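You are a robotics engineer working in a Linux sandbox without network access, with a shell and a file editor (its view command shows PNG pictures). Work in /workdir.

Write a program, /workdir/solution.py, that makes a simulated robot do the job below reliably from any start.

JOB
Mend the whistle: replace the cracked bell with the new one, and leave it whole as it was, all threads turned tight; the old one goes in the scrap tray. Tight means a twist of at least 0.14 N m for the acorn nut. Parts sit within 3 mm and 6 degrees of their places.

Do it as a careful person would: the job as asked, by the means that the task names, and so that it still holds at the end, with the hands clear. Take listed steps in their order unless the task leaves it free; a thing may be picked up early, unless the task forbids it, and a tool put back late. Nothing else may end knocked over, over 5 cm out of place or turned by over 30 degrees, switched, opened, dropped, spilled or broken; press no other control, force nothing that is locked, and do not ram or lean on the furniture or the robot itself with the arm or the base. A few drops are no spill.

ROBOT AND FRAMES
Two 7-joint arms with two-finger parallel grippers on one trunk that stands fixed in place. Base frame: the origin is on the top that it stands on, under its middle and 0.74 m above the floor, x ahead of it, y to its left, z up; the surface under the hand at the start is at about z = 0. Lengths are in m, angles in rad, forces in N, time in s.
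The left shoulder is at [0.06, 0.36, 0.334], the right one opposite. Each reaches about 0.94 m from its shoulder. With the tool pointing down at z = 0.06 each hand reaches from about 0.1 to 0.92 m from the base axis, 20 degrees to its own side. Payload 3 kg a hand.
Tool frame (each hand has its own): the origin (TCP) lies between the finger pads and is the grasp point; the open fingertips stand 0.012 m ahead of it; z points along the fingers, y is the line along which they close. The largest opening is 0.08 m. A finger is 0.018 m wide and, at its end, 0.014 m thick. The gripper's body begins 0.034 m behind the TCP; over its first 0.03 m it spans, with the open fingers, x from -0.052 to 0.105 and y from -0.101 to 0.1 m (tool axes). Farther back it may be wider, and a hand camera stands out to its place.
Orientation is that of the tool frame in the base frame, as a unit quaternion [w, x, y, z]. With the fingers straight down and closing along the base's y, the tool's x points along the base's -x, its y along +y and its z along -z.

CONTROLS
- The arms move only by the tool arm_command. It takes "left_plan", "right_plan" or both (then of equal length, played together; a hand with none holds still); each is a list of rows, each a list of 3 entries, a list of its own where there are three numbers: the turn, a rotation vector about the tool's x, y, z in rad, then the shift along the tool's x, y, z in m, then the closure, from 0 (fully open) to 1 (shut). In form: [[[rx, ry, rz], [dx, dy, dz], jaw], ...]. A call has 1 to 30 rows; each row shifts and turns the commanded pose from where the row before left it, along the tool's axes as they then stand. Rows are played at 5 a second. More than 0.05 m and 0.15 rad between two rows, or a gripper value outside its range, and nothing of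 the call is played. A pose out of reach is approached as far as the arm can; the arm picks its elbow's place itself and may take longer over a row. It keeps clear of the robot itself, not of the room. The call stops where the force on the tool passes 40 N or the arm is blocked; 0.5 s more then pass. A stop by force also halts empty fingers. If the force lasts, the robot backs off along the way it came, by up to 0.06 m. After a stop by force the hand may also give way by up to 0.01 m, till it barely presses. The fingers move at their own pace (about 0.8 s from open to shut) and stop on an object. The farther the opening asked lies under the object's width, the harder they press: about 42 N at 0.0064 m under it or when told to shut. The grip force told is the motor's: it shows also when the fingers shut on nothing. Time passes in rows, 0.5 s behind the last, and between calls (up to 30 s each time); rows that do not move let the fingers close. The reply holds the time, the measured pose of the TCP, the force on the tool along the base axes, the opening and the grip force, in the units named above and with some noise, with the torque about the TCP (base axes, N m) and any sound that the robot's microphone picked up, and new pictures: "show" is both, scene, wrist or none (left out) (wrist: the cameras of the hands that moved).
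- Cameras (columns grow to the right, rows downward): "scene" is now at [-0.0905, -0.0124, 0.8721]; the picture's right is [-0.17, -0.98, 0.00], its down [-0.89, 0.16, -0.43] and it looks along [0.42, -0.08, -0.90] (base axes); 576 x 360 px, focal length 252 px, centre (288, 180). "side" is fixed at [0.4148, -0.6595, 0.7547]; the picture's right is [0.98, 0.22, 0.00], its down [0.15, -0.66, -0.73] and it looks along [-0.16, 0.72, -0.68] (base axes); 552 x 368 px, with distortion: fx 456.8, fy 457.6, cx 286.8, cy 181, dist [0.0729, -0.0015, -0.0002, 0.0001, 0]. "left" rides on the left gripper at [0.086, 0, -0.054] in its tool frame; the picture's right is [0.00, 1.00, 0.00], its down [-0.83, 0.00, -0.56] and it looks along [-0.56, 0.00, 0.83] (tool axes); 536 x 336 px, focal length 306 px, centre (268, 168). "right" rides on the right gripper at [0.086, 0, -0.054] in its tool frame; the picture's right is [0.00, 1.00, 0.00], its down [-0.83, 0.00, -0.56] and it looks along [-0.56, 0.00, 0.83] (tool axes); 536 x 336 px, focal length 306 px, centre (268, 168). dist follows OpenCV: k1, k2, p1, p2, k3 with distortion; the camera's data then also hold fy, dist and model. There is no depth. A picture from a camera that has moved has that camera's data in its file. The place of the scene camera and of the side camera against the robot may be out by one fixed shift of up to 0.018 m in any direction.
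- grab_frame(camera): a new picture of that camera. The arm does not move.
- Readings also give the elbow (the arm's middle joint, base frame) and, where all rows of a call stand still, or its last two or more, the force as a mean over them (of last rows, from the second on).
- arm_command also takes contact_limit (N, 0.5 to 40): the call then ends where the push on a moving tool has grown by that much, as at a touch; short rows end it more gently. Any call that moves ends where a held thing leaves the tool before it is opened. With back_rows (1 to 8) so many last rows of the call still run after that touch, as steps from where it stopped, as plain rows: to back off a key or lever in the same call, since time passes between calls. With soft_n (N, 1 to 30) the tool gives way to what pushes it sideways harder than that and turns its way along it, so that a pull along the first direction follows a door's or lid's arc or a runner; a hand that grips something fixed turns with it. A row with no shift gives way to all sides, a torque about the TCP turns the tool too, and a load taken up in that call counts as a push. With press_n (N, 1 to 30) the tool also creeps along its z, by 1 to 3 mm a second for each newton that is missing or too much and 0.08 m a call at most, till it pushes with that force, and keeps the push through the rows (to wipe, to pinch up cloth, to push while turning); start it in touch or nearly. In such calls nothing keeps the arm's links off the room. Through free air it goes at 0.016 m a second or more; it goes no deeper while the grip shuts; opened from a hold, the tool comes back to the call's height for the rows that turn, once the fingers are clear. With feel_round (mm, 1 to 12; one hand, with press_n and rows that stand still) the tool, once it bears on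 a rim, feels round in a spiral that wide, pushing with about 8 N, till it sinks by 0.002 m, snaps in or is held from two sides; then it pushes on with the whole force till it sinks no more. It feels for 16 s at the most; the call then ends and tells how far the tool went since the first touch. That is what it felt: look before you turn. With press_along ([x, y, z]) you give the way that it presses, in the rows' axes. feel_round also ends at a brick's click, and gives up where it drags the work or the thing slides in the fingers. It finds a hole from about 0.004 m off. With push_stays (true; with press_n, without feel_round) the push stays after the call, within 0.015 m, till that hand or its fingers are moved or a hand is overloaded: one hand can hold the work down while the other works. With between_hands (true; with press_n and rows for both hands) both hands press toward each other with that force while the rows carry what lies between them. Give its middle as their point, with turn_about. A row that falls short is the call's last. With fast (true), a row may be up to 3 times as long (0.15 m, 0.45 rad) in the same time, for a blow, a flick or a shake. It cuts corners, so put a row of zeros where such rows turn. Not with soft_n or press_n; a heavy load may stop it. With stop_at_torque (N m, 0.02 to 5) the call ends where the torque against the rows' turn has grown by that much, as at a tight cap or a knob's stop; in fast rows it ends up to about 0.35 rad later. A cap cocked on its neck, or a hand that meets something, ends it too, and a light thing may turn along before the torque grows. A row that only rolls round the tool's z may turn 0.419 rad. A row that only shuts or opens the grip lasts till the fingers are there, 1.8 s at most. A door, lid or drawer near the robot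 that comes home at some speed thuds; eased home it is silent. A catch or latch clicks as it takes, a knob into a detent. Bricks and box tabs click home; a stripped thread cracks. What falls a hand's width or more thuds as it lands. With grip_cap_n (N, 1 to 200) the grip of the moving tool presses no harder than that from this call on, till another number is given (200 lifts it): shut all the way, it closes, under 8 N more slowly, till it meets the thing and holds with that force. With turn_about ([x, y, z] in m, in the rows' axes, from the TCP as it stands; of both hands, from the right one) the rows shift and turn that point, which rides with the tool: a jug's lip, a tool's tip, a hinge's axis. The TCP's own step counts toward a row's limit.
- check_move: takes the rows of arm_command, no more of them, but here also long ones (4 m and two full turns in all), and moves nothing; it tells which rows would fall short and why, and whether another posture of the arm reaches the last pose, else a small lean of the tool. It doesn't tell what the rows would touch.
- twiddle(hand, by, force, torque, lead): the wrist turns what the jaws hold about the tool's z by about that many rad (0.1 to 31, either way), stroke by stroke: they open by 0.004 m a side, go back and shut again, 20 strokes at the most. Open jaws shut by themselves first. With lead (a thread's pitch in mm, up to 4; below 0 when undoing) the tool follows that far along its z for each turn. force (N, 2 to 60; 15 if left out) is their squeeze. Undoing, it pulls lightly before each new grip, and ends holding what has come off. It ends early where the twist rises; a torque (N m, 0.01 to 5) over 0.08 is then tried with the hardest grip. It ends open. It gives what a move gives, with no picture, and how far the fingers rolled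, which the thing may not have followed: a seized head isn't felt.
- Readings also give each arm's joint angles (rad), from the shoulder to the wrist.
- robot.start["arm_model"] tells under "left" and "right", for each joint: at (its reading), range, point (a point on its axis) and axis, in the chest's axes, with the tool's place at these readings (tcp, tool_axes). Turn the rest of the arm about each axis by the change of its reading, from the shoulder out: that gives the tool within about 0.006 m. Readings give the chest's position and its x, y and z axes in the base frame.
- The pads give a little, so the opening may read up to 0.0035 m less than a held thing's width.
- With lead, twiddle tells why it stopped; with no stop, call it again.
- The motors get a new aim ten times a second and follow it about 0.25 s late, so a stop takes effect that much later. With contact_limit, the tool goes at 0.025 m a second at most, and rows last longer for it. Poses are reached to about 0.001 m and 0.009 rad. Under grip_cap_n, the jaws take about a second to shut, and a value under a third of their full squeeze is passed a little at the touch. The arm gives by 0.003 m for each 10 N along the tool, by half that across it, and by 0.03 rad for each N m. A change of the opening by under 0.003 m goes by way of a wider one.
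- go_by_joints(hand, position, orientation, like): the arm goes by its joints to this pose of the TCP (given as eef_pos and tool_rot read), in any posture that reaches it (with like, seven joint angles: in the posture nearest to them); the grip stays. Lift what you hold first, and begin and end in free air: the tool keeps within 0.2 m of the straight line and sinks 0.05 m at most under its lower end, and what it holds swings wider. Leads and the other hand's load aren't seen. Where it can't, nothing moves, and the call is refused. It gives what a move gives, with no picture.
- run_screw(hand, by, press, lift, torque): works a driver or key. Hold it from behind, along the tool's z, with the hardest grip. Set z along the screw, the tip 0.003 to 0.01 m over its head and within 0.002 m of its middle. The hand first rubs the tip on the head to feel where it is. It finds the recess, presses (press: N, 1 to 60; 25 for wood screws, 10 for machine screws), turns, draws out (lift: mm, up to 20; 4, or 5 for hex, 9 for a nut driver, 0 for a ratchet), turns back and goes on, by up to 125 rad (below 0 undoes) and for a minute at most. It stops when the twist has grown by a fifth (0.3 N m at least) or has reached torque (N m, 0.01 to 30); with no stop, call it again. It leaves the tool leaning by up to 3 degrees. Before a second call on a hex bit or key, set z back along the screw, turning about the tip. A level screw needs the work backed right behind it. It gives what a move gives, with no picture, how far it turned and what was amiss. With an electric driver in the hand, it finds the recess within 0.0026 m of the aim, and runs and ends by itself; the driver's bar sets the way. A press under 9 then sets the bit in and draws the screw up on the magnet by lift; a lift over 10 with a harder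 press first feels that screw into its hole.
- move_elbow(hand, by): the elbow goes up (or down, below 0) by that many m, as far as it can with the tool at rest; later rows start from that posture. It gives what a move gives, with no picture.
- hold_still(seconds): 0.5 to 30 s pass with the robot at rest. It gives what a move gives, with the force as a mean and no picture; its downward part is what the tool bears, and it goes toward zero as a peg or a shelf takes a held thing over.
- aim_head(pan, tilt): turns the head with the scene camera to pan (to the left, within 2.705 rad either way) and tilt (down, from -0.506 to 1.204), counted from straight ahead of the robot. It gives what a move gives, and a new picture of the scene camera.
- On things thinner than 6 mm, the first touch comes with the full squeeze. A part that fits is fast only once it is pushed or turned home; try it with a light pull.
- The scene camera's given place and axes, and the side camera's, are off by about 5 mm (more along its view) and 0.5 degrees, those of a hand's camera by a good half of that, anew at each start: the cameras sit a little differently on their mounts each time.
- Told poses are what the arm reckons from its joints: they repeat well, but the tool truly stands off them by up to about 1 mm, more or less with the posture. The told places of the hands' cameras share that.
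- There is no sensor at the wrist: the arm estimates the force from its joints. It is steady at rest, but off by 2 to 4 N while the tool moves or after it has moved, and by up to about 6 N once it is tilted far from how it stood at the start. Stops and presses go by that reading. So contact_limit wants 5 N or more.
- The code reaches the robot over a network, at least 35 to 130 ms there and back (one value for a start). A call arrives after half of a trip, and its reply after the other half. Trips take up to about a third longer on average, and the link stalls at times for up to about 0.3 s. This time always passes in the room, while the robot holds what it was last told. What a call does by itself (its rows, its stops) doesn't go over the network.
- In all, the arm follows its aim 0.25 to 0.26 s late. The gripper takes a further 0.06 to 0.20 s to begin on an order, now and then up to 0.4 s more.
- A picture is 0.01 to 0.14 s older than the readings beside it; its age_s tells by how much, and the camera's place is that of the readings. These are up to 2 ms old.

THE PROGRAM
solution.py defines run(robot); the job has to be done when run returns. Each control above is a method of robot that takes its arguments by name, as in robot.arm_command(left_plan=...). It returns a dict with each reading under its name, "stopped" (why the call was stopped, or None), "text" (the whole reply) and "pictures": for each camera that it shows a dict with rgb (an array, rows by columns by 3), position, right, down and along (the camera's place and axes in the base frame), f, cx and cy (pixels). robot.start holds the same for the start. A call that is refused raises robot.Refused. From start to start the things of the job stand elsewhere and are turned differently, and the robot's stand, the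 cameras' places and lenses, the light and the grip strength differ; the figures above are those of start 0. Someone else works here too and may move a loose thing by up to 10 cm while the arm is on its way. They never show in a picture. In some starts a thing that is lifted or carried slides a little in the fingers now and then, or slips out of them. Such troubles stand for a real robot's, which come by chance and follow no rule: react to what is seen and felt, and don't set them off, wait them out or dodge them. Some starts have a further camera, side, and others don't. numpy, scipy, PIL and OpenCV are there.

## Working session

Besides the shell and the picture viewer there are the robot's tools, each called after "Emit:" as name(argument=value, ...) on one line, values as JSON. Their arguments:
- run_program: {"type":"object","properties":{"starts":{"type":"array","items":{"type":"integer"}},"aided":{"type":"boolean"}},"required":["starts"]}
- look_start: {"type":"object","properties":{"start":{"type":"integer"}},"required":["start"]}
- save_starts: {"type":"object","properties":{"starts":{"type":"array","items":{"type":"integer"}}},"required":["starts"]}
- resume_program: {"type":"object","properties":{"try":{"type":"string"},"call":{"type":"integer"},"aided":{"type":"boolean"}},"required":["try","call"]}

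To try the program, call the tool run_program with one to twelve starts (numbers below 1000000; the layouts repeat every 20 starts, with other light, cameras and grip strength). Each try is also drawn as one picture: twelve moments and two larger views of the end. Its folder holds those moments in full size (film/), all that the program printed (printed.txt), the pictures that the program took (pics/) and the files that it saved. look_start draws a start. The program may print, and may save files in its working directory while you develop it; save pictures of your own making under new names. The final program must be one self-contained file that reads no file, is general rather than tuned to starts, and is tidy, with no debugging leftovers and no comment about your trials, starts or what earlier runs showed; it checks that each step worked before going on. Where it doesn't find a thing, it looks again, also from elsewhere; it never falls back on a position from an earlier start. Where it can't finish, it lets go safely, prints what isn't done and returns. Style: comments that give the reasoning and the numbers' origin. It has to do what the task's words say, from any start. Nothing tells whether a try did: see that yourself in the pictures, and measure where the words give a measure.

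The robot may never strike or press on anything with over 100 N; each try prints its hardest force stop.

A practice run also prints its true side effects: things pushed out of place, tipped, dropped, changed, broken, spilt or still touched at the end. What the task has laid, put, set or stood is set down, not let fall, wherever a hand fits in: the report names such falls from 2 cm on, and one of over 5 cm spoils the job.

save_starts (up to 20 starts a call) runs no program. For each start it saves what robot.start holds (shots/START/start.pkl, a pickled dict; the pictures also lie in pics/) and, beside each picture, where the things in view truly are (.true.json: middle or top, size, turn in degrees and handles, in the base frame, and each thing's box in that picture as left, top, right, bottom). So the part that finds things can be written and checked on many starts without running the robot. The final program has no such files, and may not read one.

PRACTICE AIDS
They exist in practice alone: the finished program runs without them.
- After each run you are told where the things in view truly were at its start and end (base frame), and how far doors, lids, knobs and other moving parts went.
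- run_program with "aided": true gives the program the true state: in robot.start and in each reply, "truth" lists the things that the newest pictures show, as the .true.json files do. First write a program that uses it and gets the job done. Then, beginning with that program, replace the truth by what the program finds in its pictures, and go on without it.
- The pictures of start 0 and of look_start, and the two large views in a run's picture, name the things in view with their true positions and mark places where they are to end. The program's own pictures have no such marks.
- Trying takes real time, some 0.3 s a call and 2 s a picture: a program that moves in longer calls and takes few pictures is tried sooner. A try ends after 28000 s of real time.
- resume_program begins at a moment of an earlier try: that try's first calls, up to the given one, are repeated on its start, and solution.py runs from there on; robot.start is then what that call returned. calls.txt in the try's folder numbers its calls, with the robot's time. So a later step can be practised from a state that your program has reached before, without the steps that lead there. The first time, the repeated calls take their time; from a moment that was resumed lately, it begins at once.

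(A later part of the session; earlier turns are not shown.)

```bash
cd /workdir && cat src/a_vision.py | head -420
```

```text
"""Mend the whistle: swap its cracked bell for the new one.

The whistle is a stack on an upright stem: bell, lock collar, acorn nut. The
nut is unscrewed and laid aside with the collar, the cracked bell is stood in
the scrap tray, and the stack is built again with the new bell.

Everything is found in the pictures of the hand cameras, by fitting the things'
outlines to the edges in them. Sizes are those of the things themselves, as
measured in close pictures from several sides. Lengths are in m and angles in
rad, but the profiles are in mm.
"""
from collections import namedtuple
from contextlib import suppress
from functools import lru_cache
from operator import itemgetter

import cv2
import numpy as np
from scipy.spatial.transform import Rotation

EYE = np.eye(3)
UP = EYE[2]
DOWN = np.diag([-1.0, 1.0, -1.0])  # the tool's axes with the fingers straight down

Pose = namedtuple('Pose', 'pos rot')
# A pose that the hand might take round something of that width, what it is meant for,
# and further poses that must be open to the hand as well.
Option = namedtuple('Option', 'cost tool width purpose later', defaults=[None, ()])
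first = itemgetter(0)


# ------------------------------------------------------------------ geometry

def turn(vector):
    return Rotation.from_rotvec(vector).as_matrix()


def rotvec(rot):
    return Rotation.from_matrix(rot).as_rotvec()


def unit(vectors):
    return vectors / np.linalg.norm(vectors, axis=-1, keepdims=True)


def facing(yaw, lean=0.0):
    """The tool pointing down, turned about the vertical and leant toward its camera."""
    return turn(UP * yaw) @ turn([0, lean, 0]) @ DOWN


def yaw_of(rot):
    """How far the tool is turned about the vertical, by the line along which its fingers close."""
    return np.arctan2(-rot[0, 1], rot[1, 1])


def tilt(rot):
    """The angle between a frame's z and the vertical."""
    return np.arccos(np.clip(rot[2, 2], -1, 1))


def between(a, b):
    """The angle between two frames."""
    return np.linalg.norm(rotvec(a.T @ b))


def righting(axis, lean=0.0):
    """The least turn that makes an axis point up, or lean by so much."""
    about = unit(np.cross(axis, UP) + [0, 1e-9, 0])
    return turn(about * (np.arccos(np.clip(axis[2], -1, 1)) - lean))


def attitudes(leans, step):
    """Frames whose z leans by each of these angles, in directions about `step` apart."""
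    return [turn(UP * heading) @ turn([0, lean, 0]) for lean in leans
            for heading in np.linspace(0, 2 * np.pi, 1 + int(2 * np.pi * np.sin(lean) / step), endpoint=False)]


def apart(a, b):
    """The distance of two points as seen from above."""
    return np.linalg.norm((a - b)[..., :2], axis=-1)


def span(half, step):
    """Values from -half to half, zero among them."""
    return np.arange(-round(half / step), round(half / step) + 1) * step


def grid(*axes):
    return np.stack(np.meshgrid(*axes, indexing='ij'), -1).reshape(-1, len(axes))


def level_shifts(half, step):
    return grid(span(half, step), span(half, step), [0.0])


def ring(radius, height, count):
    angles = np.linspace(0, 2 * np.pi, count, endpoint=False)
    return np.c_[radius * np.cos(angles), radius * np.sin(angles), np.full(count, height)]


def block(low, high, gap):
    """Points on the faces of a box."""
    points = grid(*(np.linspace(a, b, int((b - a) / gap) + 2) for a, b in zip(low, high)))
    return points[np.any((points == low) | (points == high), axis=1)]


def placed(points, pose):
    return pose.pos + points @ pose.rot.T


# -------------------------------------------------------------------- shapes

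class Turned:
    """A lathe-turned solid, given by the corners (radius, height) of its profile.

    A corner marked 'edge' shows as a line even inside the silhouette. One marked
    'blank' only hides things: the real shape is not round there, or never seen.
    """
    CELL = 0.0002  # the grain of the section that sight lines are tested against

    def __init__(self, *profile):
        self.corners = np.array([corner[:2] for corner in profile], float) / 1000
        self.marks = [corner[2] if len(corner) > 2 else None for corner in profile]
        self.radius, self.height = self.corners.max(0)
        cells = np.round(self.corners / self.CELL).astype(np.int32) + [0, 2]
        section = np.zeros(cells.max(0)[::-1] + 3, np.uint8)
        cv2.fillPoly(section, [cells], 1)
        # Shrunk by a cell, so that no surface hides itself.
        self.section = cv2.erode(section, np.ones((3, 3), np.uint8)) > 0
        self.surface = np.vstack([ring(r, z, 1 + int(2 * np.pi * r / 0.001))
                                  for a, b in zip(self.corners, self.corners[1:])
                                  for r, z in np.linspace(a, b, 2 + int(np.linalg.norm(b - a) / 0.001))])

    def reach(self, way):
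        """How far it extends from its foot in a direction, given in its own axes."""
        return np.max(self.corners @ [np.hypot(way[0], way[1]), way[2]])

    def outline(self, eye, gap):
        """Points about `gap` apart on the edges seen from `eye`, and their tangents."""
        radii, heights = self.corners.T
        sides = np.diff(self.corners, axis=0)
        bearing = np.arctan2(eye[1], eye[0])
        # Side k faces the eye where swing[k] * cos(angle - bearing) > level[k].
        swing = sides[:, 1] * np.hypot(eye[0], eye[1])
        level = sides[:, 1] * radii[:-1] - sides[:, 0] * (heights[:-1] - eye[2])
        points, tangents = [], []
        for k in range(1, len(radii) - 1):
            if self.marks[k] == 'blank':
                continue
            a = np.linspace(0, 2 * np.pi, max(16, int(2 * np.pi * radii[k] / gap)), endpoint=False)
            below, above = (swing[j] * np.cos(a - bearing) > level[j] for j in (k - 1, k))
            a = a[below | above if self.marks[k] == 'edge' else below ^ above]
            points.append(np.c_[radii[k] * np.cos(a), radii[k] * np.sin(a), np.full(len(a), heights[k])])
            tangents.append(np.c_[-np.sin(a), np.cos(a), 0 * a])
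            if abs(level[k]) < abs(swing[k]) and self.marks[k + 1] != 'blank':
                n = max(1, int(np.linalg.norm(sides[k]) / gap))
                r, z = (self.corners[k] + np.outer((np.arange(n) + 0.5) / n, sides[k])).T
                for a in bearing + np.arccos(level[k] / swing[k]) * np.array([-1, 1]):
                    points.append(np.c_[r * np.cos(a), r * np.sin(a), z])
                    tangents.append(np.tile(unit(sides[k][[0, 0, 1]] * [np.cos(a), np.sin(a), 1]), (n, 1)))
        return np.vstack(points), np.vstack(tangents)

    def hides(self, points, eye):
        """Which of the points lie behind this solid."""
        way = unit(eye - points)
        size = np.hypot(self.radius, self.height / 2)
        nearest = np.sum((UP * self.height / 2 - points) * way, 1)
        start = np.maximum(nearest - size, 0.0003)
        steps = start[:, None] + np.outer(np.maximum(nearest + size - start, 0), np.linspace(0, 1, 48) ** 1.5)
        x, y, z = np.moveaxis(points[:, None] + steps[..., None] * way[:, None], -1, 0) / self.CELL
        rows = np.clip(np.round(z) + 2, 0, self.section.shape[0] - 1).astype(int)
        columns = np.minimum(np.round(np.hypot(x, y)), self.section.shape[1] - 1).astype(int)
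        return self.section[rows, columns].any(1)


class Frame:
    """A rectangle as seen from above. It may slope up along its x, or be sunk inside a rim."""
    height = 0.0

    def __init__(self, half_x, half_y, corner=0.0, slope=0.0, depth=0.0):
        self.half, self.corner, self.slope = np.array([half_x, half_y]), corner, slope
        self.plane = np.array([[1, 0, slope], [0, 1, 0]])
        flat = grid(span(half_x, 0.001), span(half_y, 0.001))
        self.surface = flat @ self.plane - np.outer(np.all(np.abs(flat) < self.half - 0.006, axis=1), UP * depth)

    def outline(self, eye, gap):
        """Points on the four sides without the rounded corners, and their tangents."""
        points, tangents = [], []
        for along, across in ((0, 1), (1, 0)):
            steps = span(self.half[along] - self.corner, 3 * gap)
            for side in (-1, 1):
                points.append(np.outer(steps, self.plane[along]) + side * self.half[across] * self.plane[across])
                tangents.append(np.tile(unit(self.plane[along]), (len(steps), 1)))
        return np.vstack(points), np.vstack(tangents)

    def hides(self, points, eye):
        """Which of the points lie behind the rectangle."""
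        over, eye_over = (p[..., 2] - self.slope * p[..., 0] for p in (points, eye))
        cuts = points + (eye - points) * (over / (over - eye_over))[:, None]
        return (over * np.sign(eye_over) < -0.001) & np.all(np.abs(cuts[:, :2]) < self.half, axis=1)

    def beyond(self, pose, point):
        """How far a point lies outside the rectangle (below 0: inside)."""
        return np.max(np.abs((point - pose.pos) @ pose.rot)[..., :2] - self.half, axis=-1)


BODY = Turned((0, 0), (47.7, 0), (47.7, 11.5), (44.5, 13.5), (13, 13.5, 'blank'), (13, 52, 'blank'),
              (21, 66, 'blank'), (21, 70), (6.8, 70, 'edge'), (6.8, 128, 'edge'), (4, 128),
              (4, 150.4, 'edge'), (0, 150.4))
BELL = Turned((19.8, 50, 'blank'), (19.8, 0, 'edge'), (20.9, 0, 'edge'), (20.9, 50), (19.8, 53, 'edge'),
              (4.1, 54, 'edge'), (4.1, 50, 'blank'), (19.8, 50, 'blank'))
COLLAR = Turned((5.2, 0), (12, 0), (12, 8, 'edge'), (11.4, 9), (5.2, 9, 'edge'), (5.2, 0))
NUT = Turned((0, 0), (10.9, 0), (10.9, 9.3), (8.5, 10.5), (9.2, 15), (8.4, 20), (5.9, 25),
             (3.1, 28.5), (1, 30), (0, 30))
CROWN = np.vstack([ring(radius, BELL.height, 120) for radius in np.arange(0, 0.02, 0.001)])  # a bell's flat top
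LEVER = ring(0.043, 0.065, 72)  # where the knob of the whistle's lever may be
BOARD_TOP, TRAY_FLOOR, TRAY_RIM, LEAFLET_MIDDLE = 0.009, 0.013, 0.037, 0.133  # heights over the table
WALL = 0.37  # how far there is room behind the board's middle; the wall is a cm farther
BOARD = Frame(0.100, 0.240)
TRAY = Frame(0.065, 0.055, corner=0.012, depth=TRAY_RIM - TRAY_FLOOR)
LEAFLET = Frame(0.096, 0.210, slope=LEAFLET_MIDDLE / 0.096)


class Terrain:
    """The height of things over the table, as a map seen from above."""
    CELL = 0.002
    CORNER, SIZE = np.array([-0.3, -0.9]), np.array([600, 900])

    def __init__(self, points):
        self.maps = {0: np.zeros(self.SIZE, np.float32)}
        np.maximum.at(self.maps[0], self.cells(points), points[:, 2])

    def cells(self, points):
        cells = np.clip((points[..., :2] - self.CORNER) / self.CELL, 0, self.SIZE - 1).astype(int)
        return cells[..., 0], cells[..., 1]

    def height(self, points, margin=0):
        """The greatest height within a margin round each point."""
        if margin not in self.maps:
            width = 2 * round(margin / self.CELL) + 1
            self.maps[margin] = cv2.dilate(self.maps[0], cv2.getStructuringElement(cv2.MORPH_ELLIPSE, (width, width)))
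        return self.maps[margin][self.cells(points)]

    def under(self, points):
        """The points, brought down on what lies under them."""
        return points * [1, 1, 0] + UP * self.height(points)[..., None]


# -------------------------------------------------------------------- vision
# A model is a list of (shape, height of its foot on the model's axis).

class View:
    """A hand camera's picture, with that hand's fingers in it."""
    # Pad and finger as boxes in the tool's axes, y counted from the pad's face.
    FINGER = np.array([[[-0.011, 0.0005, -0.013], [0.011, 0.019, 0.014]],
                       [[-0.013, 0.005, -0.060], [0.013, 0.034, -0.004]]])

    def __init__(self, picture, tool, opening, mount):
        self.tool, self.opening = tool, opening
        axes = np.array([picture[key] for key in ('right', 'down', 'along')], float).T
        self.told = Pose(np.array(picture['position'], float), Rotation.from_matrix(axes).as_matrix())
        self.remount(mount)
        focal = np.array([picture['f'], picture.get('fy') or picture['f']], float)
        self.focal, self.centre = focal, np.array([picture['cx'], picture['cy']]) - 0.5
        rgb = np.ascontiguousarray(picture['rgb'])
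        if picture.get('dist') is not None:
            lens = np.array([[focal[0], 0, self.centre[0]], [0, focal[1], self.centre[1]], [0, 0, 1]])
            rgb = cv2.undistort(rgb, lens, np.array(picture['dist'], float))
        # Colour counts for more than brightness, since shadows make edges too.
        lab = cv2.cvtColor(rgb.astype(np.float32) / 255, cv2.COLOR_RGB2Lab) * np.float32([1, 1.5, 1.5])
        self.lab = cv2.GaussianBlur(lab, (0, 0), 0.7)
        # The edge direction at each pixel as a doubled angle: of size 1 on a clear edge,
        # and near 0 where the slope is under 1.5 a pixel, the grain of the picture.
        dx, dy = (cv2.Sobel(self.lab, cv2.CV_32F, k, 1 - k) / 8 for k in (1, 0))
        xx, yy, xy = (cv2.GaussianBlur(np.sum(a * b, 2), (0, 0), 1.0) for a, b in ((dx, dx), (dy, dy), (dx, dy)))
        self.direction = (xx - yy + 2j * xy) / (xx + yy + 1.5 ** 2)

    def remount(self, mount):
        """Correct the camera's told pose by a shift and a turn in its own axes."""
        self.mount = mount
        self.eye = self.told.pos + self.told.rot @ mount[:3]
        self.axes = self.told.rot @ turn(mount[3:])

    def project(self, points):
        seen = (points - self.eye) @ self.axes
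        return seen[..., :2] / np.maximum(seen[..., 2:], 1e-3) * self.focal + self.centre

    def inside(self, pixels):
        return np.all((pixels > 2) & (pixels < np.array(self.lab.shape[1::-1]) - 3), axis=-1)

    def behind_fingers(self, points):
        start = (self.eye - self.tool.pos) @ self.tool.rot
        way = (points - self.eye) @ self.tool.rot + 1e-12
        hidden = np.zeros(len(points), bool)
        for mirror in np.array([[1, 1, 1], [1, -1, 1]]):
            for box in self.FINGER + [0, self.opening / 2, 0]:
                cuts = (box[:, None] - start * mirror) / (way * mirror)
                hidden |= cuts.min(0).max(1) < np.minimum(cuts.max(0).min(1), 1)
        return hidden

    def unhidden(self, points, things):
        """Which points no thing (model, pose) stands in front of."""
        clear = np.ones(len(points), bool)
        for model, (pos, rot) in things:
            for shape, foot in model:
                base = pos + rot[:, 2] * foot
                clear[clear] = ~shape.hides((points[clear] - base) @ rot, (self.eye - base) @ rot)
        return clear

    def shows(self, points, others):
        return self.inside(self.project(points)) & ~self.behind_fingers(points) & self.unhidden(points, others)

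    def colours(self, points):
        """Lightness (0 to 100) and redness (0 on grey, 50 and more on red) at the points' pixels."""
        pixels = np.float32(self.project(points))[None]
        lightness, redness, _ = cv2.remap(self.lab, pixels, None, cv2.INTER_LINEAR)[0].T
        return lightness, redness / 1.5

    def crown_evidence(self, pose, others):
        """Above 0 if a bell's top is at the end where the pose has it, below 0 if at the other.

        Both ends have the same outline, but only the top shows a dark hole amid bright brass.
        """
        evidence = 0
        for height, sign in ((BELL.height, 1), (0, -1)):
            hole, brass = (placed(ring(radius, height, 12), pose) for radius in (0.001, 0.009))
            if sign * unit(self.eye - hole[0]) @ pose.rot[:, 2] > 0.25 and self.shows(brass, others).all():
                dark, bright = self.colours(hole)[0].min(), np.quantile(self.colours(brass)[0], 0.2)
                evidence += sign * (1 if dark < 0.6 * bright else -1)
        return evidence

    def outline(self, model, pose, others=()):
        """The model's visible edge points, their normals in the picture, and their share of all."""
        eye = (self.eye - pose.pos) @ pose.rot
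        points, tangents = [], []
        for shape, foot in model:
            gap = 2.5 * np.linalg.norm(eye - UP * (foot + shape.height / 2)) / self.focal[0]  # 2.5 px
            found = shape.outline(eye - UP * foot, gap)
            points.append(pose.pos + (found[0] + UP * foot) @ pose.rot.T)
            tangents.append(found[1] @ pose.rot.T)
        points, tangents = np.vstack(points), np.vstack(tangents)
        front = self.unhidden(points, [(model, pose)])
        points, tangents = points[front], tangents[front]
        seen = self.shows(points, others)
        points, tangents = points[seen], tangents[seen]
        along = unit(self.project(points + 1e-4 * tangents) - self.project(points) + 1e-12)
        return points, along[:, ::-1] * [1, -1], len(points) / max(len(seen), 1)

    def scan(self, model, pose, shifts, others=()):
        """How well the picture's edges run along the outline at each shift: 1 at best, 0 by chance."""
        points, normals, share = self.outline(model, pose, others)
        if len(points) < 12:
            return np.zeros(len(shifts))
        few = slice(None, None, len(points) // 120 + 1)
        pixels = self.project(points[few] + shifts[:, None])
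        inside = self.inside(pixels)
        columns, rows = np.moveaxis(np.round(pixels * inside[..., None]).astype(int), -1, 0)
        # Less its mean, the pattern gives nothing for a straight line, however well that matches one side.
        pattern = (normals[few] @ [1, -1j]) ** 2
        pattern = (pattern - pattern.mean()) / (pattern.std() + 0.01)
        agreement = (self.direction[rows, columns] * pattern).real
        return np.mean(agreement * inside, 1) * min(1, share / 0.6)  # a scrap of outline fits anywhere

    def edges(self, pixels, normals, reach):
        """The offset along each normal to the likeliest edge within reach, and its weight (0 to 1)."""
        steps = np.arange(-reach - 1, reach + 1.1, 0.5)
        across = pixels[:, None] + steps[:, None] * normals[:, None]
        along = normals[:, None, ::-1] * [1, -1]
        line = np.mean([cv2.remap(self.lab, np.float32(across + k * along), None, cv2.INTER_LINEAR,
                                  borderMode=cv2.BORDER_REPLICATE) for k in (-1, 0, 1)], axis=0)
        slope = np.linalg.norm(line[:, 2:] - line[:, :-2], axis=2)
        before, here, after, steps = slope[:, :-2], slope[:, 1:-1], slope[:, 2:], steps[2:-2]
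        merit = ((here >= before) & (here > after)) * np.sqrt(here) * np.exp(-0.5 * (steps / reach) ** 2)
        best = np.arange(len(pixels)), merit.argmax(1)
        vertex = 0.25 * (before - after)[best] / np.minimum((before + after - 2 * here)[best], -1e-6)
        strength = here[best] * (merit[best] > 0)
        return np.clip(steps[best[1]] + vertex, -reach, reach), strength ** 2 / (strength ** 2 + 2.5 ** 2)


# How far a fit may shift a thing along its own x, y, z and turn it about them; 0 holds that fixed.
STANDING = (0.005, 0.005, 0, 0, 0, 0)
STANDING_TURNED = (0.005, 0.005, 0, 0, 0, 0.1)
LEANING = (0.005, 0.005, 0, 0.002, 0.002, 0)
RISING = (0, 0.0005, 0.003, 0, 0, 0)
FREE = (0.003, 0.003, 0.003, 0.1, 0.1, 0)
FIXED = (0, 0, 0, 0, 0, 0)
MOUNT = (0.003, 0.003, 0.003, 0.006, 0.006, 0.006)  # the stated error of a hand camera's mount


def fit(views, model, pose, slack, others=(), mount_slack=FIXED, reaches=(4, 3, 2, 2, 2)):
    """Pull the outline onto the pictures' edges by robust least squares.

    Returns the pose, and the share of the outline that then lies within a pixel of an edge.
    With mount_slack the views' common mount is fitted too.
    """
    slack = np.r_[slack, mount_slack]
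    free = np.flatnonzero(slack)
    change, mount = np.zeros(12), views[0].mount

    def apply(view, change):
        view.remount(mount + change[6:])
        return Pose(pose.pos + pose.rot @ change[:3], pose.rot @ turn(change[3:6]))

    for reach in reaches:
        slopes, found, shares = [], [], []
        for view in views:
            now = apply(view, change)
            points, normals, share = view.outline(model, now, others)
            if len(points) < 8:
                return pose, 0.0
            pixels, own = view.project(points), (points - now.pos) @ now.rot
            columns = []
            for k in free:
                pos, rot = apply(view, change + 1e-5 * np.eye(12)[k])
                columns.append(np.sum((view.project(pos + own @ rot.T) - pixels) * normals, 1) / 1e-5)
            slopes.append(np.transpose(columns))
            found.append(view.edges(pixels, normals, reach))
            shares.append(share)
        slopes, (offsets, weights) = np.vstack(slopes), np.hstack(found)
        step, prior = np.zeros(len(free)), 1 / slack[free] ** 2
```

```bash
cd /workdir && sed -n 420,442p src/a_vision.py; sed -n 1,470p src/c_job.py
```

```text
        step, prior = np.zeros(len(free)), 1 / slack[free] ** 2
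        for scale in np.geomspace(reach, max(0.5, reach / 5), 5):
            # Neighbouring points err alike, so four of them count as one.
            w = weights / (1 + ((offsets - slopes @ step) / scale) ** 2) ** 2 / 4
            step = np.linalg.solve(slopes.T * w @ slopes + np.diag(prior),
                                   slopes.T @ (w * offsets) - prior * change[free])
        change[free] += step
    quality = np.mean(weights * (np.abs(offsets - slopes @ step) < 1)) * min(1, np.mean(shares) / 0.4)
    return [apply(view, change) for view in views][0], float(quality)


def best_scan(view, model, poses, shifts, others=()):
    """The best of the poses, each tried at every shift: (score, pose)."""
    tried = []
    for pose in poses:
        scores = view.scan(model, pose, shifts, others)
        tried.append((scores.max(), Pose(pose.pos + shifts[scores.argmax()], pose.rot)))
    return max(tried, key=first)


def locate(view, model, poses, shifts, slack, others=()):
    """Scan, then fit: (pose, quality)."""
    return fit([view], model, best_scan(view, model, poses, shifts, others)[1], slack, others)


# ----------------------------------------------------------------------- job

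SEEN = 0.5        # fit quality from which a thing counts as seen: a true fit gives 0.6 to 0.9
OVER_STEM = 0.21  # TCP height for a look at the stem: clear of a part perched on its tip
PITCH = 0.00125   # the stem's end is an M8 thread
STROKE = 3.0      # what the wrist turns in one go
LEAD = PITCH * STROKE / (2 * np.pi)
MOST_STROKES = 26  # twice the strokes that the thread is long
RUN_DOWN = 12     # N of grip: slips on the seated nut before the whistle turns
PULL_TIGHT = 30   # N of grip: over twice the 0.14 N m asked for


class Part:
    """A part of the stack. Its pose is that of its foot, None while it is lost."""

    def __init__(self, name, shape, seat, waist, grip, rests, ceiling=0.0):
        self.name, self.shape, self.model = name, shape, [(shape, 0.0)]
        self.seat = seat        # its foot's height on the whistle
        self.waist = waist      # where the pads bear on it
        self.grip = grip        # where the TCP is then
        self.rests = rests      # the leans at which it comes to rest on the level
        self.ceiling = ceiling  # where the stem's tip meets it from below
        self.pose = self.last_seen = None
        self.astray = False     # fallen or hemmed in since it was last set down

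    def lose(self, place):
        self.pose, self.last_seen, self.astray = None, place, True

    @property
    def perch(self):
        """Its foot's height on the whistle when it rests on the stem's tip."""
        return BODY.height - self.ceiling

    @property
    def upright(self):
        return tilt(self.pose.rot) < 0.1

    def middle(self, pose=None):
        pos, rot = pose or self.pose
        return pos + rot[:, 2] * self.shape.height / 2

    def width(self, way):
        """Its size in a direction."""
        return sum(self.shape.reach(side * way @ self.pose.rot) for side in (-1, 1))

    def resting(self, spot, rot):
        """Its pose with its middle over a spot and its lowest point on that spot's level."""
        foot = spot - rot[:, 2] * self.shape.height / 2
        return Pose(np.r_[foot[:2], spot[2] + self.shape.reach(-rot[2])], rot)


class Job:
    def __init__(self, robot):
        self.robot = robot
        self.hands = [Hand(robot, 'right'), Hand(robot, 'left')]
        self.hand = None
        # Nut and collar are held with the fingertips 1 mm over their foot; a bell is
        # held near its top, where the palm is still clear of the stem.
        level = np.pi / 2
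        self.nut = Part('acorn nut', NUT, 0.1433, 0.005, 0.0132, (0, 1.8))
        self.collar = Part('lock collar', COLLAR, 0.1344, 0.005, 0.0128, (0, level))
        self.old = Part('cracked bell', BELL, 0.080, 0.043, 0.043, (0, level, np.pi), ceiling=0.050)
        self.new = Part('new bell', BELL, 0.080, 0.043, 0.043, (0, level, np.pi), ceiling=0.050)
        self.parts = [self.nut, self.collar, self.old, self.new]
        self.stack = [self.old, self.collar, self.nut]  # what is seated on the stem, from below
        self.mended = [self.new, self.collar, self.nut]
        self.tight = False
        self.whistle = self.home = self.lever = self.board = self.tray = self.leaflet = None
        self.failures = []  # (hand, tool pose) of attempts that went wrong
        self.attempt = None

    # ---- what is known

    def whistle_model(self, without=None):
        parts = [part for part in self.stack if part is not without]
        return [(BODY, 0.0)] + [(part.shape, part.seat) for part in parts]

    def loose(self, without=None):
        """The parts off their seats, the held one too, as (model, pose)."""
        return [(part.model, self.hand.load_pose if part is self.hand.load else part.pose)
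                for part in self.parts if part is not without and part.pose and part not in self.stack]

    def scenery(self, without=None):
        """What may hide a loose part, as (model, pose)."""
        leaflet = [([(LEAFLET, 0.0)], self.leaflet)] if self.leaflet else []
        return [(self.whistle_model(), self.whistle), *leaflet, *self.loose(without)]

    def ground(self):
        """Points on all that a part can come to rest on or against."""
        frames = [(BOARD, self.board), (TRAY, self.tray), (LEAFLET, self.leaflet)]
        return ([placed(frame.surface, pose) for frame, pose in frames if pose]
                + [placed(shape.surface + UP * foot, self.whistle) for shape, foot in self.whistle_model()])

    def stands(self, part):
        """The poses of the loose bells on whose top the part could stand."""
        return [bell.pose for bell in (self.old, self.new)
                if part.shape is not BELL and bell.pose and bell.upright and not self.on_stem(bell)]

    def floor(self, part):
        return Terrain(np.vstack(self.ground() + [placed(CROWN, pose) for pose in self.stands(part)]))

    def obstacles(self, without):
        """All that a hand must keep off while it handles a part."""
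        arm = np.vstack([self.lever * [share, share, 1] for share in (0.6, 1)])
        lever = (arm[:, None] + level_shifts(0.010, 0.002)).reshape(-1, 3) + UP * 0.012
        parts = [placed(model[0][0].surface, pose) for model, pose in self.loose(without)]
        return Terrain(np.vstack([*self.ground(), placed(lever, self.whistle), *parts]))

    def over_stem(self, height):
        return np.r_[self.whistle.pos[:2], height]

    def on_stem(self, part):
        middle = part.middle()
        return part in self.stack or middle[2] > BODY.height / 2 and apart(middle, self.whistle.pos) < 0.012

    def in_tray(self, part):
        return TRAY.beyond(self.tray, part.middle()) < -0.8 * part.shape.radius

    def rise(self, part):
        """How far a part on the stem stands over its seat."""
        return part.pose.pos[2] - self.whistle.pos[2] - part.seat

    def is_seated(self, part):
        """On its seat, or for the nut at least a turn onto its thread."""
        most = part.perch - part.seat - 1.5 * PITCH if part is self.nut else 0.0015
        return apart(part.pose.pos, self.whistle.pos) < 0.001 and self.rise(part) < most

    # ---- seeing the whistle and its surroundings

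    def lookouts(self, lean=0.45):
        """Pictures from high up. Leant by 0.45 the camera looks nearly straight down on the board."""
        middle = np.array([0.28, 0.03, 0]) if self.board is None else self.board.pos
        for dx, dy in ((0, 0), (0, 0.18), (0, -0.18), (0.08, 0), (-0.08, 0), (0.08, 0.33), (0.08, -0.33)):
            pose = Pose(np.array([middle[0] + 0.04 + dx, middle[1] + dy, 0.42]), facing(0, lean))
            if self.hand.reaches([pose]):
                self.hand.travel(*pose)
                yield self.hand.look()

    def find_whistle(self):
        """Search everywhere within reach."""
        tiles = [Pose(pos, EYE) for pos in grid(np.arange(0.10, 0.62, 0.06), span(0.42, 0.06), [BOARD_TOP])]
        for view in self.lookouts():
            pose, quality = locate(view, self.whistle_model(self.nut), tiles, level_shifts(0.03, 0.0025), STANDING)
            if quality > SEEN - 0.05:
                self.whistle = pose
                return
        raise Trouble('the whistle was not found')

    def see_whistle(self, view, without=None):
        """Measure the whistle anew, near where it was."""
        others = self.loose()
        if without in self.stack and without.pose:
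            others.append((without.model, without.pose))
        # The told pose of the camera is off by a few mrad, which shows as a lean of the whistle.
        # What counts is where its top is, so the lean is fitted too whenever the top is in sight.
        pose, quality = locate(view, self.whistle_model(without), [self.whistle], level_shifts(0.012, 0.001),
                               STANDING if self.hand.load else LEANING, others)
        if quality < SEEN - 0.1:
            self.whistle = None
            raise Trouble('the whistle is not where it was')
        self.whistle = Pose(np.r_[(pose.pos + pose.rot[:, 2] * BODY.height)[:2], BOARD_TOP], EYE)

    def calibrate(self):
        """Measure the camera's mount: only with the right one do views from all round agree."""
        hand, views = self.hand, []
        for height, yaw in ((0.30, 0), (OVER_STEM, 0.7), (OVER_STEM, -1.7), (OVER_STEM, -0.5)):
            hand.travel(self.over_stem(height), facing(yaw * hand.side))
            views.append(hand.look())
            if len(views) == 1:
                self.see_whistle(views[0])
        model = self.whistle_model(None if self.home is None else self.nut)  # once turned, its height is open
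        pose, quality = fit(views, model, self.whistle, STANDING, self.loose(), MOUNT,
                            reaches=(14, 12, 10, 8, 6, 4, 3, 2, 2, 2))
        if quality < SEEN:
            raise Trouble(f'the views of the {hand.name} camera do not agree')
        self.whistle, hand.mount = pose, views[0].mount
        # The lever's knob is red in most views; the tray lies behind that place in one at most.
        knob = np.median([view.colours(placed(LEVER, pose))[1] for view in views], axis=0) > 20
        self.lever = LEVER[knob] if knob.any() else LEVER

    def see_frame(self, view, frame, middle, half, yaws, others=()):
        """A rectangle within half[0], half[1] of a point along the board's axes: its pose, or None."""
        axes = self.board.rot if self.board else EYE
        poses = [Pose(middle, axes @ turn(UP * yaw)) for yaw in yaws]
        shifts = grid(span(half[0], 0.003), span(half[1], 0.003), [0.0]) @ axes.T
        pose, quality = locate(view, [(frame, 0.0)], poses, shifts, STANDING_TURNED, others)
        return pose if quality > SEEN - 0.05 else None

    def see_table(self, view):
        """Look for the board under the whistle, and the tray on it."""
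        self.board = self.board or self.see_frame(view, BOARD, self.whistle.pos, (0.11, 0.11), span(0.4, 0.02))
        if self.board:
            middle = np.r_[self.board.pos[:2], TRAY_RIM]
            self.tray = self.see_frame(view, TRAY, middle, (0.15, 0.27), span(1.5, 0.1), self.loose())
        return self.tray is not None

    def find_leaflet(self):
        """It leans behind the board, in the hands' way. Unless it is seen whole, its print misleads the fit."""
        behind = np.r_[placed(EYE[0] * 0.27, self.board)[:2], LEAFLET_MIDDLE]
        for view in self.lookouts(lean=0.0):
            self.leaflet = self.see_frame(view, LEAFLET, behind, (0.08, 0.18), span(0.2, 0.02))
            if self.leaflet:
                return

    def survey(self):
        if self.whistle is None:
            if self.hand is None:
                self.use(np.array([0.30, 0.03, 0]))
            self.find_whistle()
            self.board = None
        if not (self.hand.load and self.hand.mount is not None):
            self.use(self.whistle.pos)
        if not any(self.see_table(view) for view in self.lookouts()):
            raise Trouble('the board or the scrap tray was not found')
        if self.leaflet is None:
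            self.find_leaflet()
        self.home = self.whistle.pos
        for part in self.stack:
            part.pose = Pose(self.whistle.pos + UP * part.seat, EYE)

    # ---- seeing the parts

    def see_on_stem(self, view, part):
        """The part's pose if it is on the stem: threaded over it, or hanging on its tip."""
        others = [([(BODY, 0.0)], self.whistle)]
        seat = Pose(self.whistle.pos + UP * part.seat, EYE)
        heights = np.outer(np.arange(-0.001, part.perch - part.seat + 0.001, 0.0003), UP)
        threaded, quality = locate(view, part.model, [seat], heights, RISING, others)
        if quality < SEEN + 0.15:
            half = part.shape.height / 2
            middle = self.whistle.pos + UP * (part.perch + half - 0.002)
            poses = [Pose(middle - rot[:, 2] * half, rot) for rot in attitudes(np.arange(0, 0.65, 0.1), 0.12)]
            shifts = grid(span(0.009, 0.001), span(0.009, 0.001), span(0.004, 0.002))
            hanging, better = locate(view, part.model, poses, shifts, FREE, others)
            if better > max(quality, SEEN) + 0.1:
                return hanging
        return threaded if quality > SEEN else None

    def check_stem(self, part):
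        """Look whether a part is on the stem, and note it."""
        self.hand.open()
        self.hand.travel(self.over_stem(OVER_STEM), DOWN)
        view = self.hand.look()
        self.stack = [other for other in self.stack if other is not part]
        self.see_whistle(view)
        part.pose = self.see_on_stem(view, part)
        if part.pose is None:
            part.lose(self.whistle.pos)
        elif self.is_seated(part):
            self.stack.append(part)
        return part.pose is not None

    def see_loose(self, views, part, poses, half=0.012):
        """The best fit of a part near any of these poses: (pose, quality)."""
        view, others, floor, middle = views[-1], self.scenery(part), self.floor(part), part.middle(poses[0])
        shifts = level_shifts(half, 1.5 * np.linalg.norm(view.eye - middle) / view.focal[0])  # 1.5 px
        shifts = floor.under(middle + shifts) - floor.under(middle)
        scans = sorted((best_scan(view, part.model, [pose], shifts, others) for pose in poses), key=first, reverse=True)

        def on_end(pose):
            return abs(pose.rot[2, 2]) > 0.995

        def refined(pose):
            return fit(views, part.model, pose, STANDING if on_end(pose) else FREE, others, reaches=(6, 4, 3, 2, 2))

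        # A free fit gains a little by its freedom alone.
        pose, quality = max((refined(pose) for k, (_, pose) in enumerate(scans) if k < 8 or on_end(pose)),
                            key=lambda found: found[1] + 0.05 * on_end(found[0]))
        if part.shape is BELL and len(poses) > 1 and sum(view.crown_evidence(pose, others) for view in views) < 0:
            pose, quality = refined(Pose(pose.pos + pose.rot[:, 2] * BELL.height, pose.rot @ DOWN))
        # The bells have one outline, and the nut's knurl has the collar's.
        mistaken = any(np.linalg.norm(part.middle(pose) - other.middle()) < 0.015
                       for other in self.parts if other is not part and other.pose)
        return pose, 0.0 if mistaken else quality

    def sightings(self, view, part):
        """The few places in a picture that look most like the part, lying in any way."""
        floor, others, rots = self.floor(part), self.scenery(part), attitudes(part.rests, 0.4)
        spots, scores = [], []
        for tile in self.board.pos + grid(np.arange(-0.32, 0.17, 0.08), span(0.56, 0.08), [0.0]):
            near = floor.under(tile + level_shifts(0.04, 0.002))
            near = near[view.shows(near + UP * 0.005, others) & (near[:, 2] < 0.07)]  # up to a bell's top
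            if self.leaflet:  # nothing stays on its slope, and its print shows the parts
                near = near[LEAFLET.beyond(self.leaflet, near) > -0.005]
            if len(near):
                spot = near[len(near) // 2]
                spots.append(near)
                scores.append(np.max([view.scan(part.model, part.resting(spot, rot), near - spot) for rot in rots], 0))
        spots, scores, found = np.vstack(spots), np.hstack(scores), []
        for _ in range(10):
            score, spot = scores.max(), spots[scores.argmax()]
            scores[apart(spots, spot) < 0.015] = -1
            pose, quality = self.see_loose([view], part, [part.resting(spot, rot) for rot in rots], 0.004)
            if quality > SEEN - 0.1:
                found.append((score + quality, part.middle(pose)))
        return [middle for _, middle in sorted(found, key=first, reverse=True)[:3]]

    def inspect(self, part, place):
        """Look closely from two sides whether the part is there, and how it lies."""
        self.use(place)
        hand, views = self.hand, []
        hand.open()
        inward = unit((self.board.pos - place) * [1, 1, 0] + 1e-9)
        for wanted in hand.middle + np.array([-0.9, 0.9]):
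            tools = [(5 * height + abs(yaw) + 20 * aside,
                      Pose(np.r_[(place + aside * inward)[:2], height], facing(wanted + yaw)))
                     for height in (0.13, 0.17, TRAVEL) for yaw in span(2.4, 0.4) for aside in (0, 0.03, 0.06)]
            tool = self.plan(part, [Option(cost, tool, 0.066) for cost, tool in tools
                                    if all(between(tool.rot, view.tool.rot) > 0.7 for view in views)]).tool
            with suppress(Trouble):  # a view from a little short of there does as well
                hand.travel(*tool)
            views.append(hand.look())
        spot = self.floor(part).under(place)
        leans = [*part.rests, *np.arange(0.35, min(part.rests[-1] + 0.4, 3), 0.35)]  # it may lean on an edge
        pose, quality = self.see_loose(views, part, [part.resting(spot, rot) for rot in attitudes(leans, 0.25)], 0.008)
        # Clutter may lie under an outline by chance, but its edges do not run along it in both pictures.
        agreement = np.mean([view.scan(part.model, pose, np.zeros((1, 3)), self.scenery(part)) for view in views])
        if quality * agreement > (SEEN - 0.03) ** 2:
            part.pose = pose
        return part.pose is not None

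    def find(self, part):
        """Look for a lost part: on the stem, then from high up."""
        self.use(self.whistle.pos)
        if part.last_seen is not None and apart(part.last_seen, self.whistle.pos) < 0.06 and self.check_stem(part):
            return
        tried = []
        for view in self.lookouts():
            for place in self.sightings(view, part):
                if all(apart(place, other) > 0.015 for other in tried):
                    tried.append(place)
                    with suppress(NoWay):
                        if self.inspect(part, place):
                            return
        part.last_seen = self.whistle.pos
        raise Trouble(f'the {part.name} was not found')

    def see_load(self, view):
        """Measure whether the held part has slid or swung between the pads.

        From one picture a shift along the line of sight is hard to tell, so the
        part is taken to slide along the fingers and swing about the pads only.
        """
        hand, part = self.hand, self.hand.load
        model, (pos, rot) = [(part.shape, -part.waist)], hand.load_pose
        waist = Pose(pos + rot[:, 2] * part.waist, rot)
        pose, quality = fit([view], model, waist, (0, 0.001, 0, 0, 0, 0), reaches=(2, 2))
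        swung = [Pose(waist.pos, turn(hand.pose.rot[:, 1] * angle) @ rot) for angle in span(0.6, 0.06)]
        slides = np.outer(span(0.014, 0.0004), hand.pose.rot[:, 2])
        moved, better = locate(view, model, swung, slides, (0, 0.001, 0.003, 0.02, 0.1, 0))
        if better > quality + 0.1:
            pose, quality = moved, better
        if quality > SEEN - 0.1:
            hand.load_pose = Pose(pose.pos - pose.rot[:, 2] * part.waist, pose.rot)

    def see_resting_load(self, view, height):
        """Measure the held part while its foot is at a known height, which settles its depth."""
        hand, part = self.hand, self.hand.load
        pos, rot = hand.load_pose
        shifts = grid(span(0.004, 0.0004), span(0.0012, 0.0004), [0.0]) @ rot.T
        pose, quality = locate(view, part.model, [Pose(np.r_[pos[:2], height], rot)], shifts, STANDING)
        if quality > SEEN:
            hand.load_pose = pose

    # ---- planning

    def failed_near(self, place, *hands):
        return sum(hand in hands and apart(pose.pos, place) < 0.05 for hand, pose in self.failures)

    def use(self, *places):
        """Work with the hand that suits these places; an arm cannot fold up near its own base."""
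        def cost(hand):
            reaches = apart(hand.shoulder, np.array(places))
            awkward = np.sum(np.maximum(0, 0.31 - reaches) + np.maximum(0, reaches - 0.72))
            failed = max(self.failed_near(place, hand) for place in places)
            return 30 * min(awkward, 0.05) + failed + 0.2 * hand.side + 0.4 * (hand is not self.hand)

        hand = min(self.hands, key=cost)
        if hand is not self.hand:
            idle, = set(self.hands) - {hand}
            idle.park()
            was_parked, self.hand = self.hand is not None, hand
            if was_parked:
                hand.unpark()
        if hand.mount is None and self.whistle:
            self.calibrate()

    def cramped(self, places):
        """The cost of working near an arm's base: that arm is in the way, or folded up."""
        return 20 * sum(np.maximum(0, 0.31 - apart(hand.shoulder, places)) for hand in self.hands)

    def rank(self, part, options):
        """The options at which the hand is clear of everything, the roomiest and cheapest first.

        What is clear on a height map can be reached straight from above.
        """
        hand, terrain = self.hand, self.obstacles(part)

        def fit_in(tool, width):
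            """By how much the hand must be raised there, and what that place costs."""
            points = placed(hand_points(round(width, 3)), tool)
            lift = max(0, np.max(terrain.height(points) + 0.001 - points[:, 2]))
            # Up to 3.5 mm higher the pads still bear, and a part that is set down does not fall.
            if lift > 0.0035 or points[:, 0].max() > self.board.pos[0] + WALL:
                return lift, np.inf
            tight = sum(price * np.any(points[:, 2] + lift < terrain.height(points, margin))
                        for margin, price in ((0.002, 1.5), (0.008, 0.6), (0.02, 0.3)))
            failed = sum(other is hand and apart(pos, tool.pos) < 0.03 and between(rot, tool.rot) < 0.5
                         for other, (pos, rot) in self.failures)
            folded = max(0, 0.29 - apart(hand.shoulder, tool.pos - WRIST * tool.rot[:, 2]))
            return lift, 100 * lift + tight + self.cramped(tool.pos) + 40 * folded + failed

        ranked = []
        for option in options:
            lift, cost = fit_in(option.tool, option.width)
            if cost < np.inf:
                cost += sum(fit_in(tool, 2 * part.shape.radius)[1] for tool in option.later) / 2
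            if cost < np.inf:
                raised = Pose(option.tool.pos + UP * lift, option.tool.rot)
                ranked.append(option._replace(cost=option.cost + cost, tool=raised))
        return sorted(ranked, key=first)

    def plan(self, part, options):
        """The best option that the arm reaches."""
        hand, refused = self.hand, []

        def reaches(tool):
            if len(refused) > 100 or any(apart(tool.pos, p) < 0.03 and between(tool.rot, r) < 0.15 for p, r in refused):
                return False
            if hand.reaches(hand.way(tool)):
                return True
            refused.append(tool)
            return False

        for option in self.rank(part, options):
            if all(map(reaches, [*option.later, option.tool])):
                self.attempt = (hand, option.tool)
                return option
        self.attempt = (hand, options[0].tool)
        raise NoWay(f'the {hand.name} hand has no way to handle the {part.name} there')

    def grasps(self, part):
        """Ways to close on a loose part. The more the tool is in line with it, the better."""
        hand, (pos, rot), height = self.hand, part.pose, part.shape.height
        axis, along = rot[:, 2], min(part.grip, height - 0.004)
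        point = pos + axis * (along if axis[2] > -0.7 else height - along)
        if abs(axis[2]) > 0.7:
            ways = [(0, hand.middle / 2 + swing, point) for swing in span(3.0, 0.2)]
        else:  # lying: across it; for want of room end to end, or aslant so that the pads swing it round
            heading, ways = np.arctan2(axis[1], axis[0]), []
            for swing in np.linspace(0, 2 * np.pi, 40, endpoint=False):
                slant = np.arcsin(abs(np.sin(swing)))
                if slant < 0.7:
                    ways.append((5 * slant, heading + swing, point))
                elif part is not self.collar:
                    ways.append((3 + 3 * (np.pi / 2 - slant), heading + swing, part.middle()))
        lowest, options = self.floor(part).height(part.middle()) + 0.013, []
        for cost, yaw, point in ways:
            for lean, aside in grid(span(1.0, 0.1), [0, -0.005, 0.005]):  # the pads are 18 mm wide
                tool = Pose(np.r_[point[:2], max(point[2], lowest)] + facing(yaw)[:, 0] * aside, facing(yaw, lean))
                back = -tool.rot[:, 2]
                if part.shape.reach(back @ rot) + back @ (pos - tool.pos) < 0.031:  # clear of the palm
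                    askew = np.arccos(np.clip(back @ axis, -1, 1))
                    price = hand.effort(yaw, pos) + 0.1 * abs(lean) + 2 * askew + 0.8 * (askew > 0.05)
                    options.append(Option(cost + price + 300 * abs(aside), tool, part.width(tool.rot[:, 1])))
        return options

    def placing(self, spot, yaw, lean=0.0):
```

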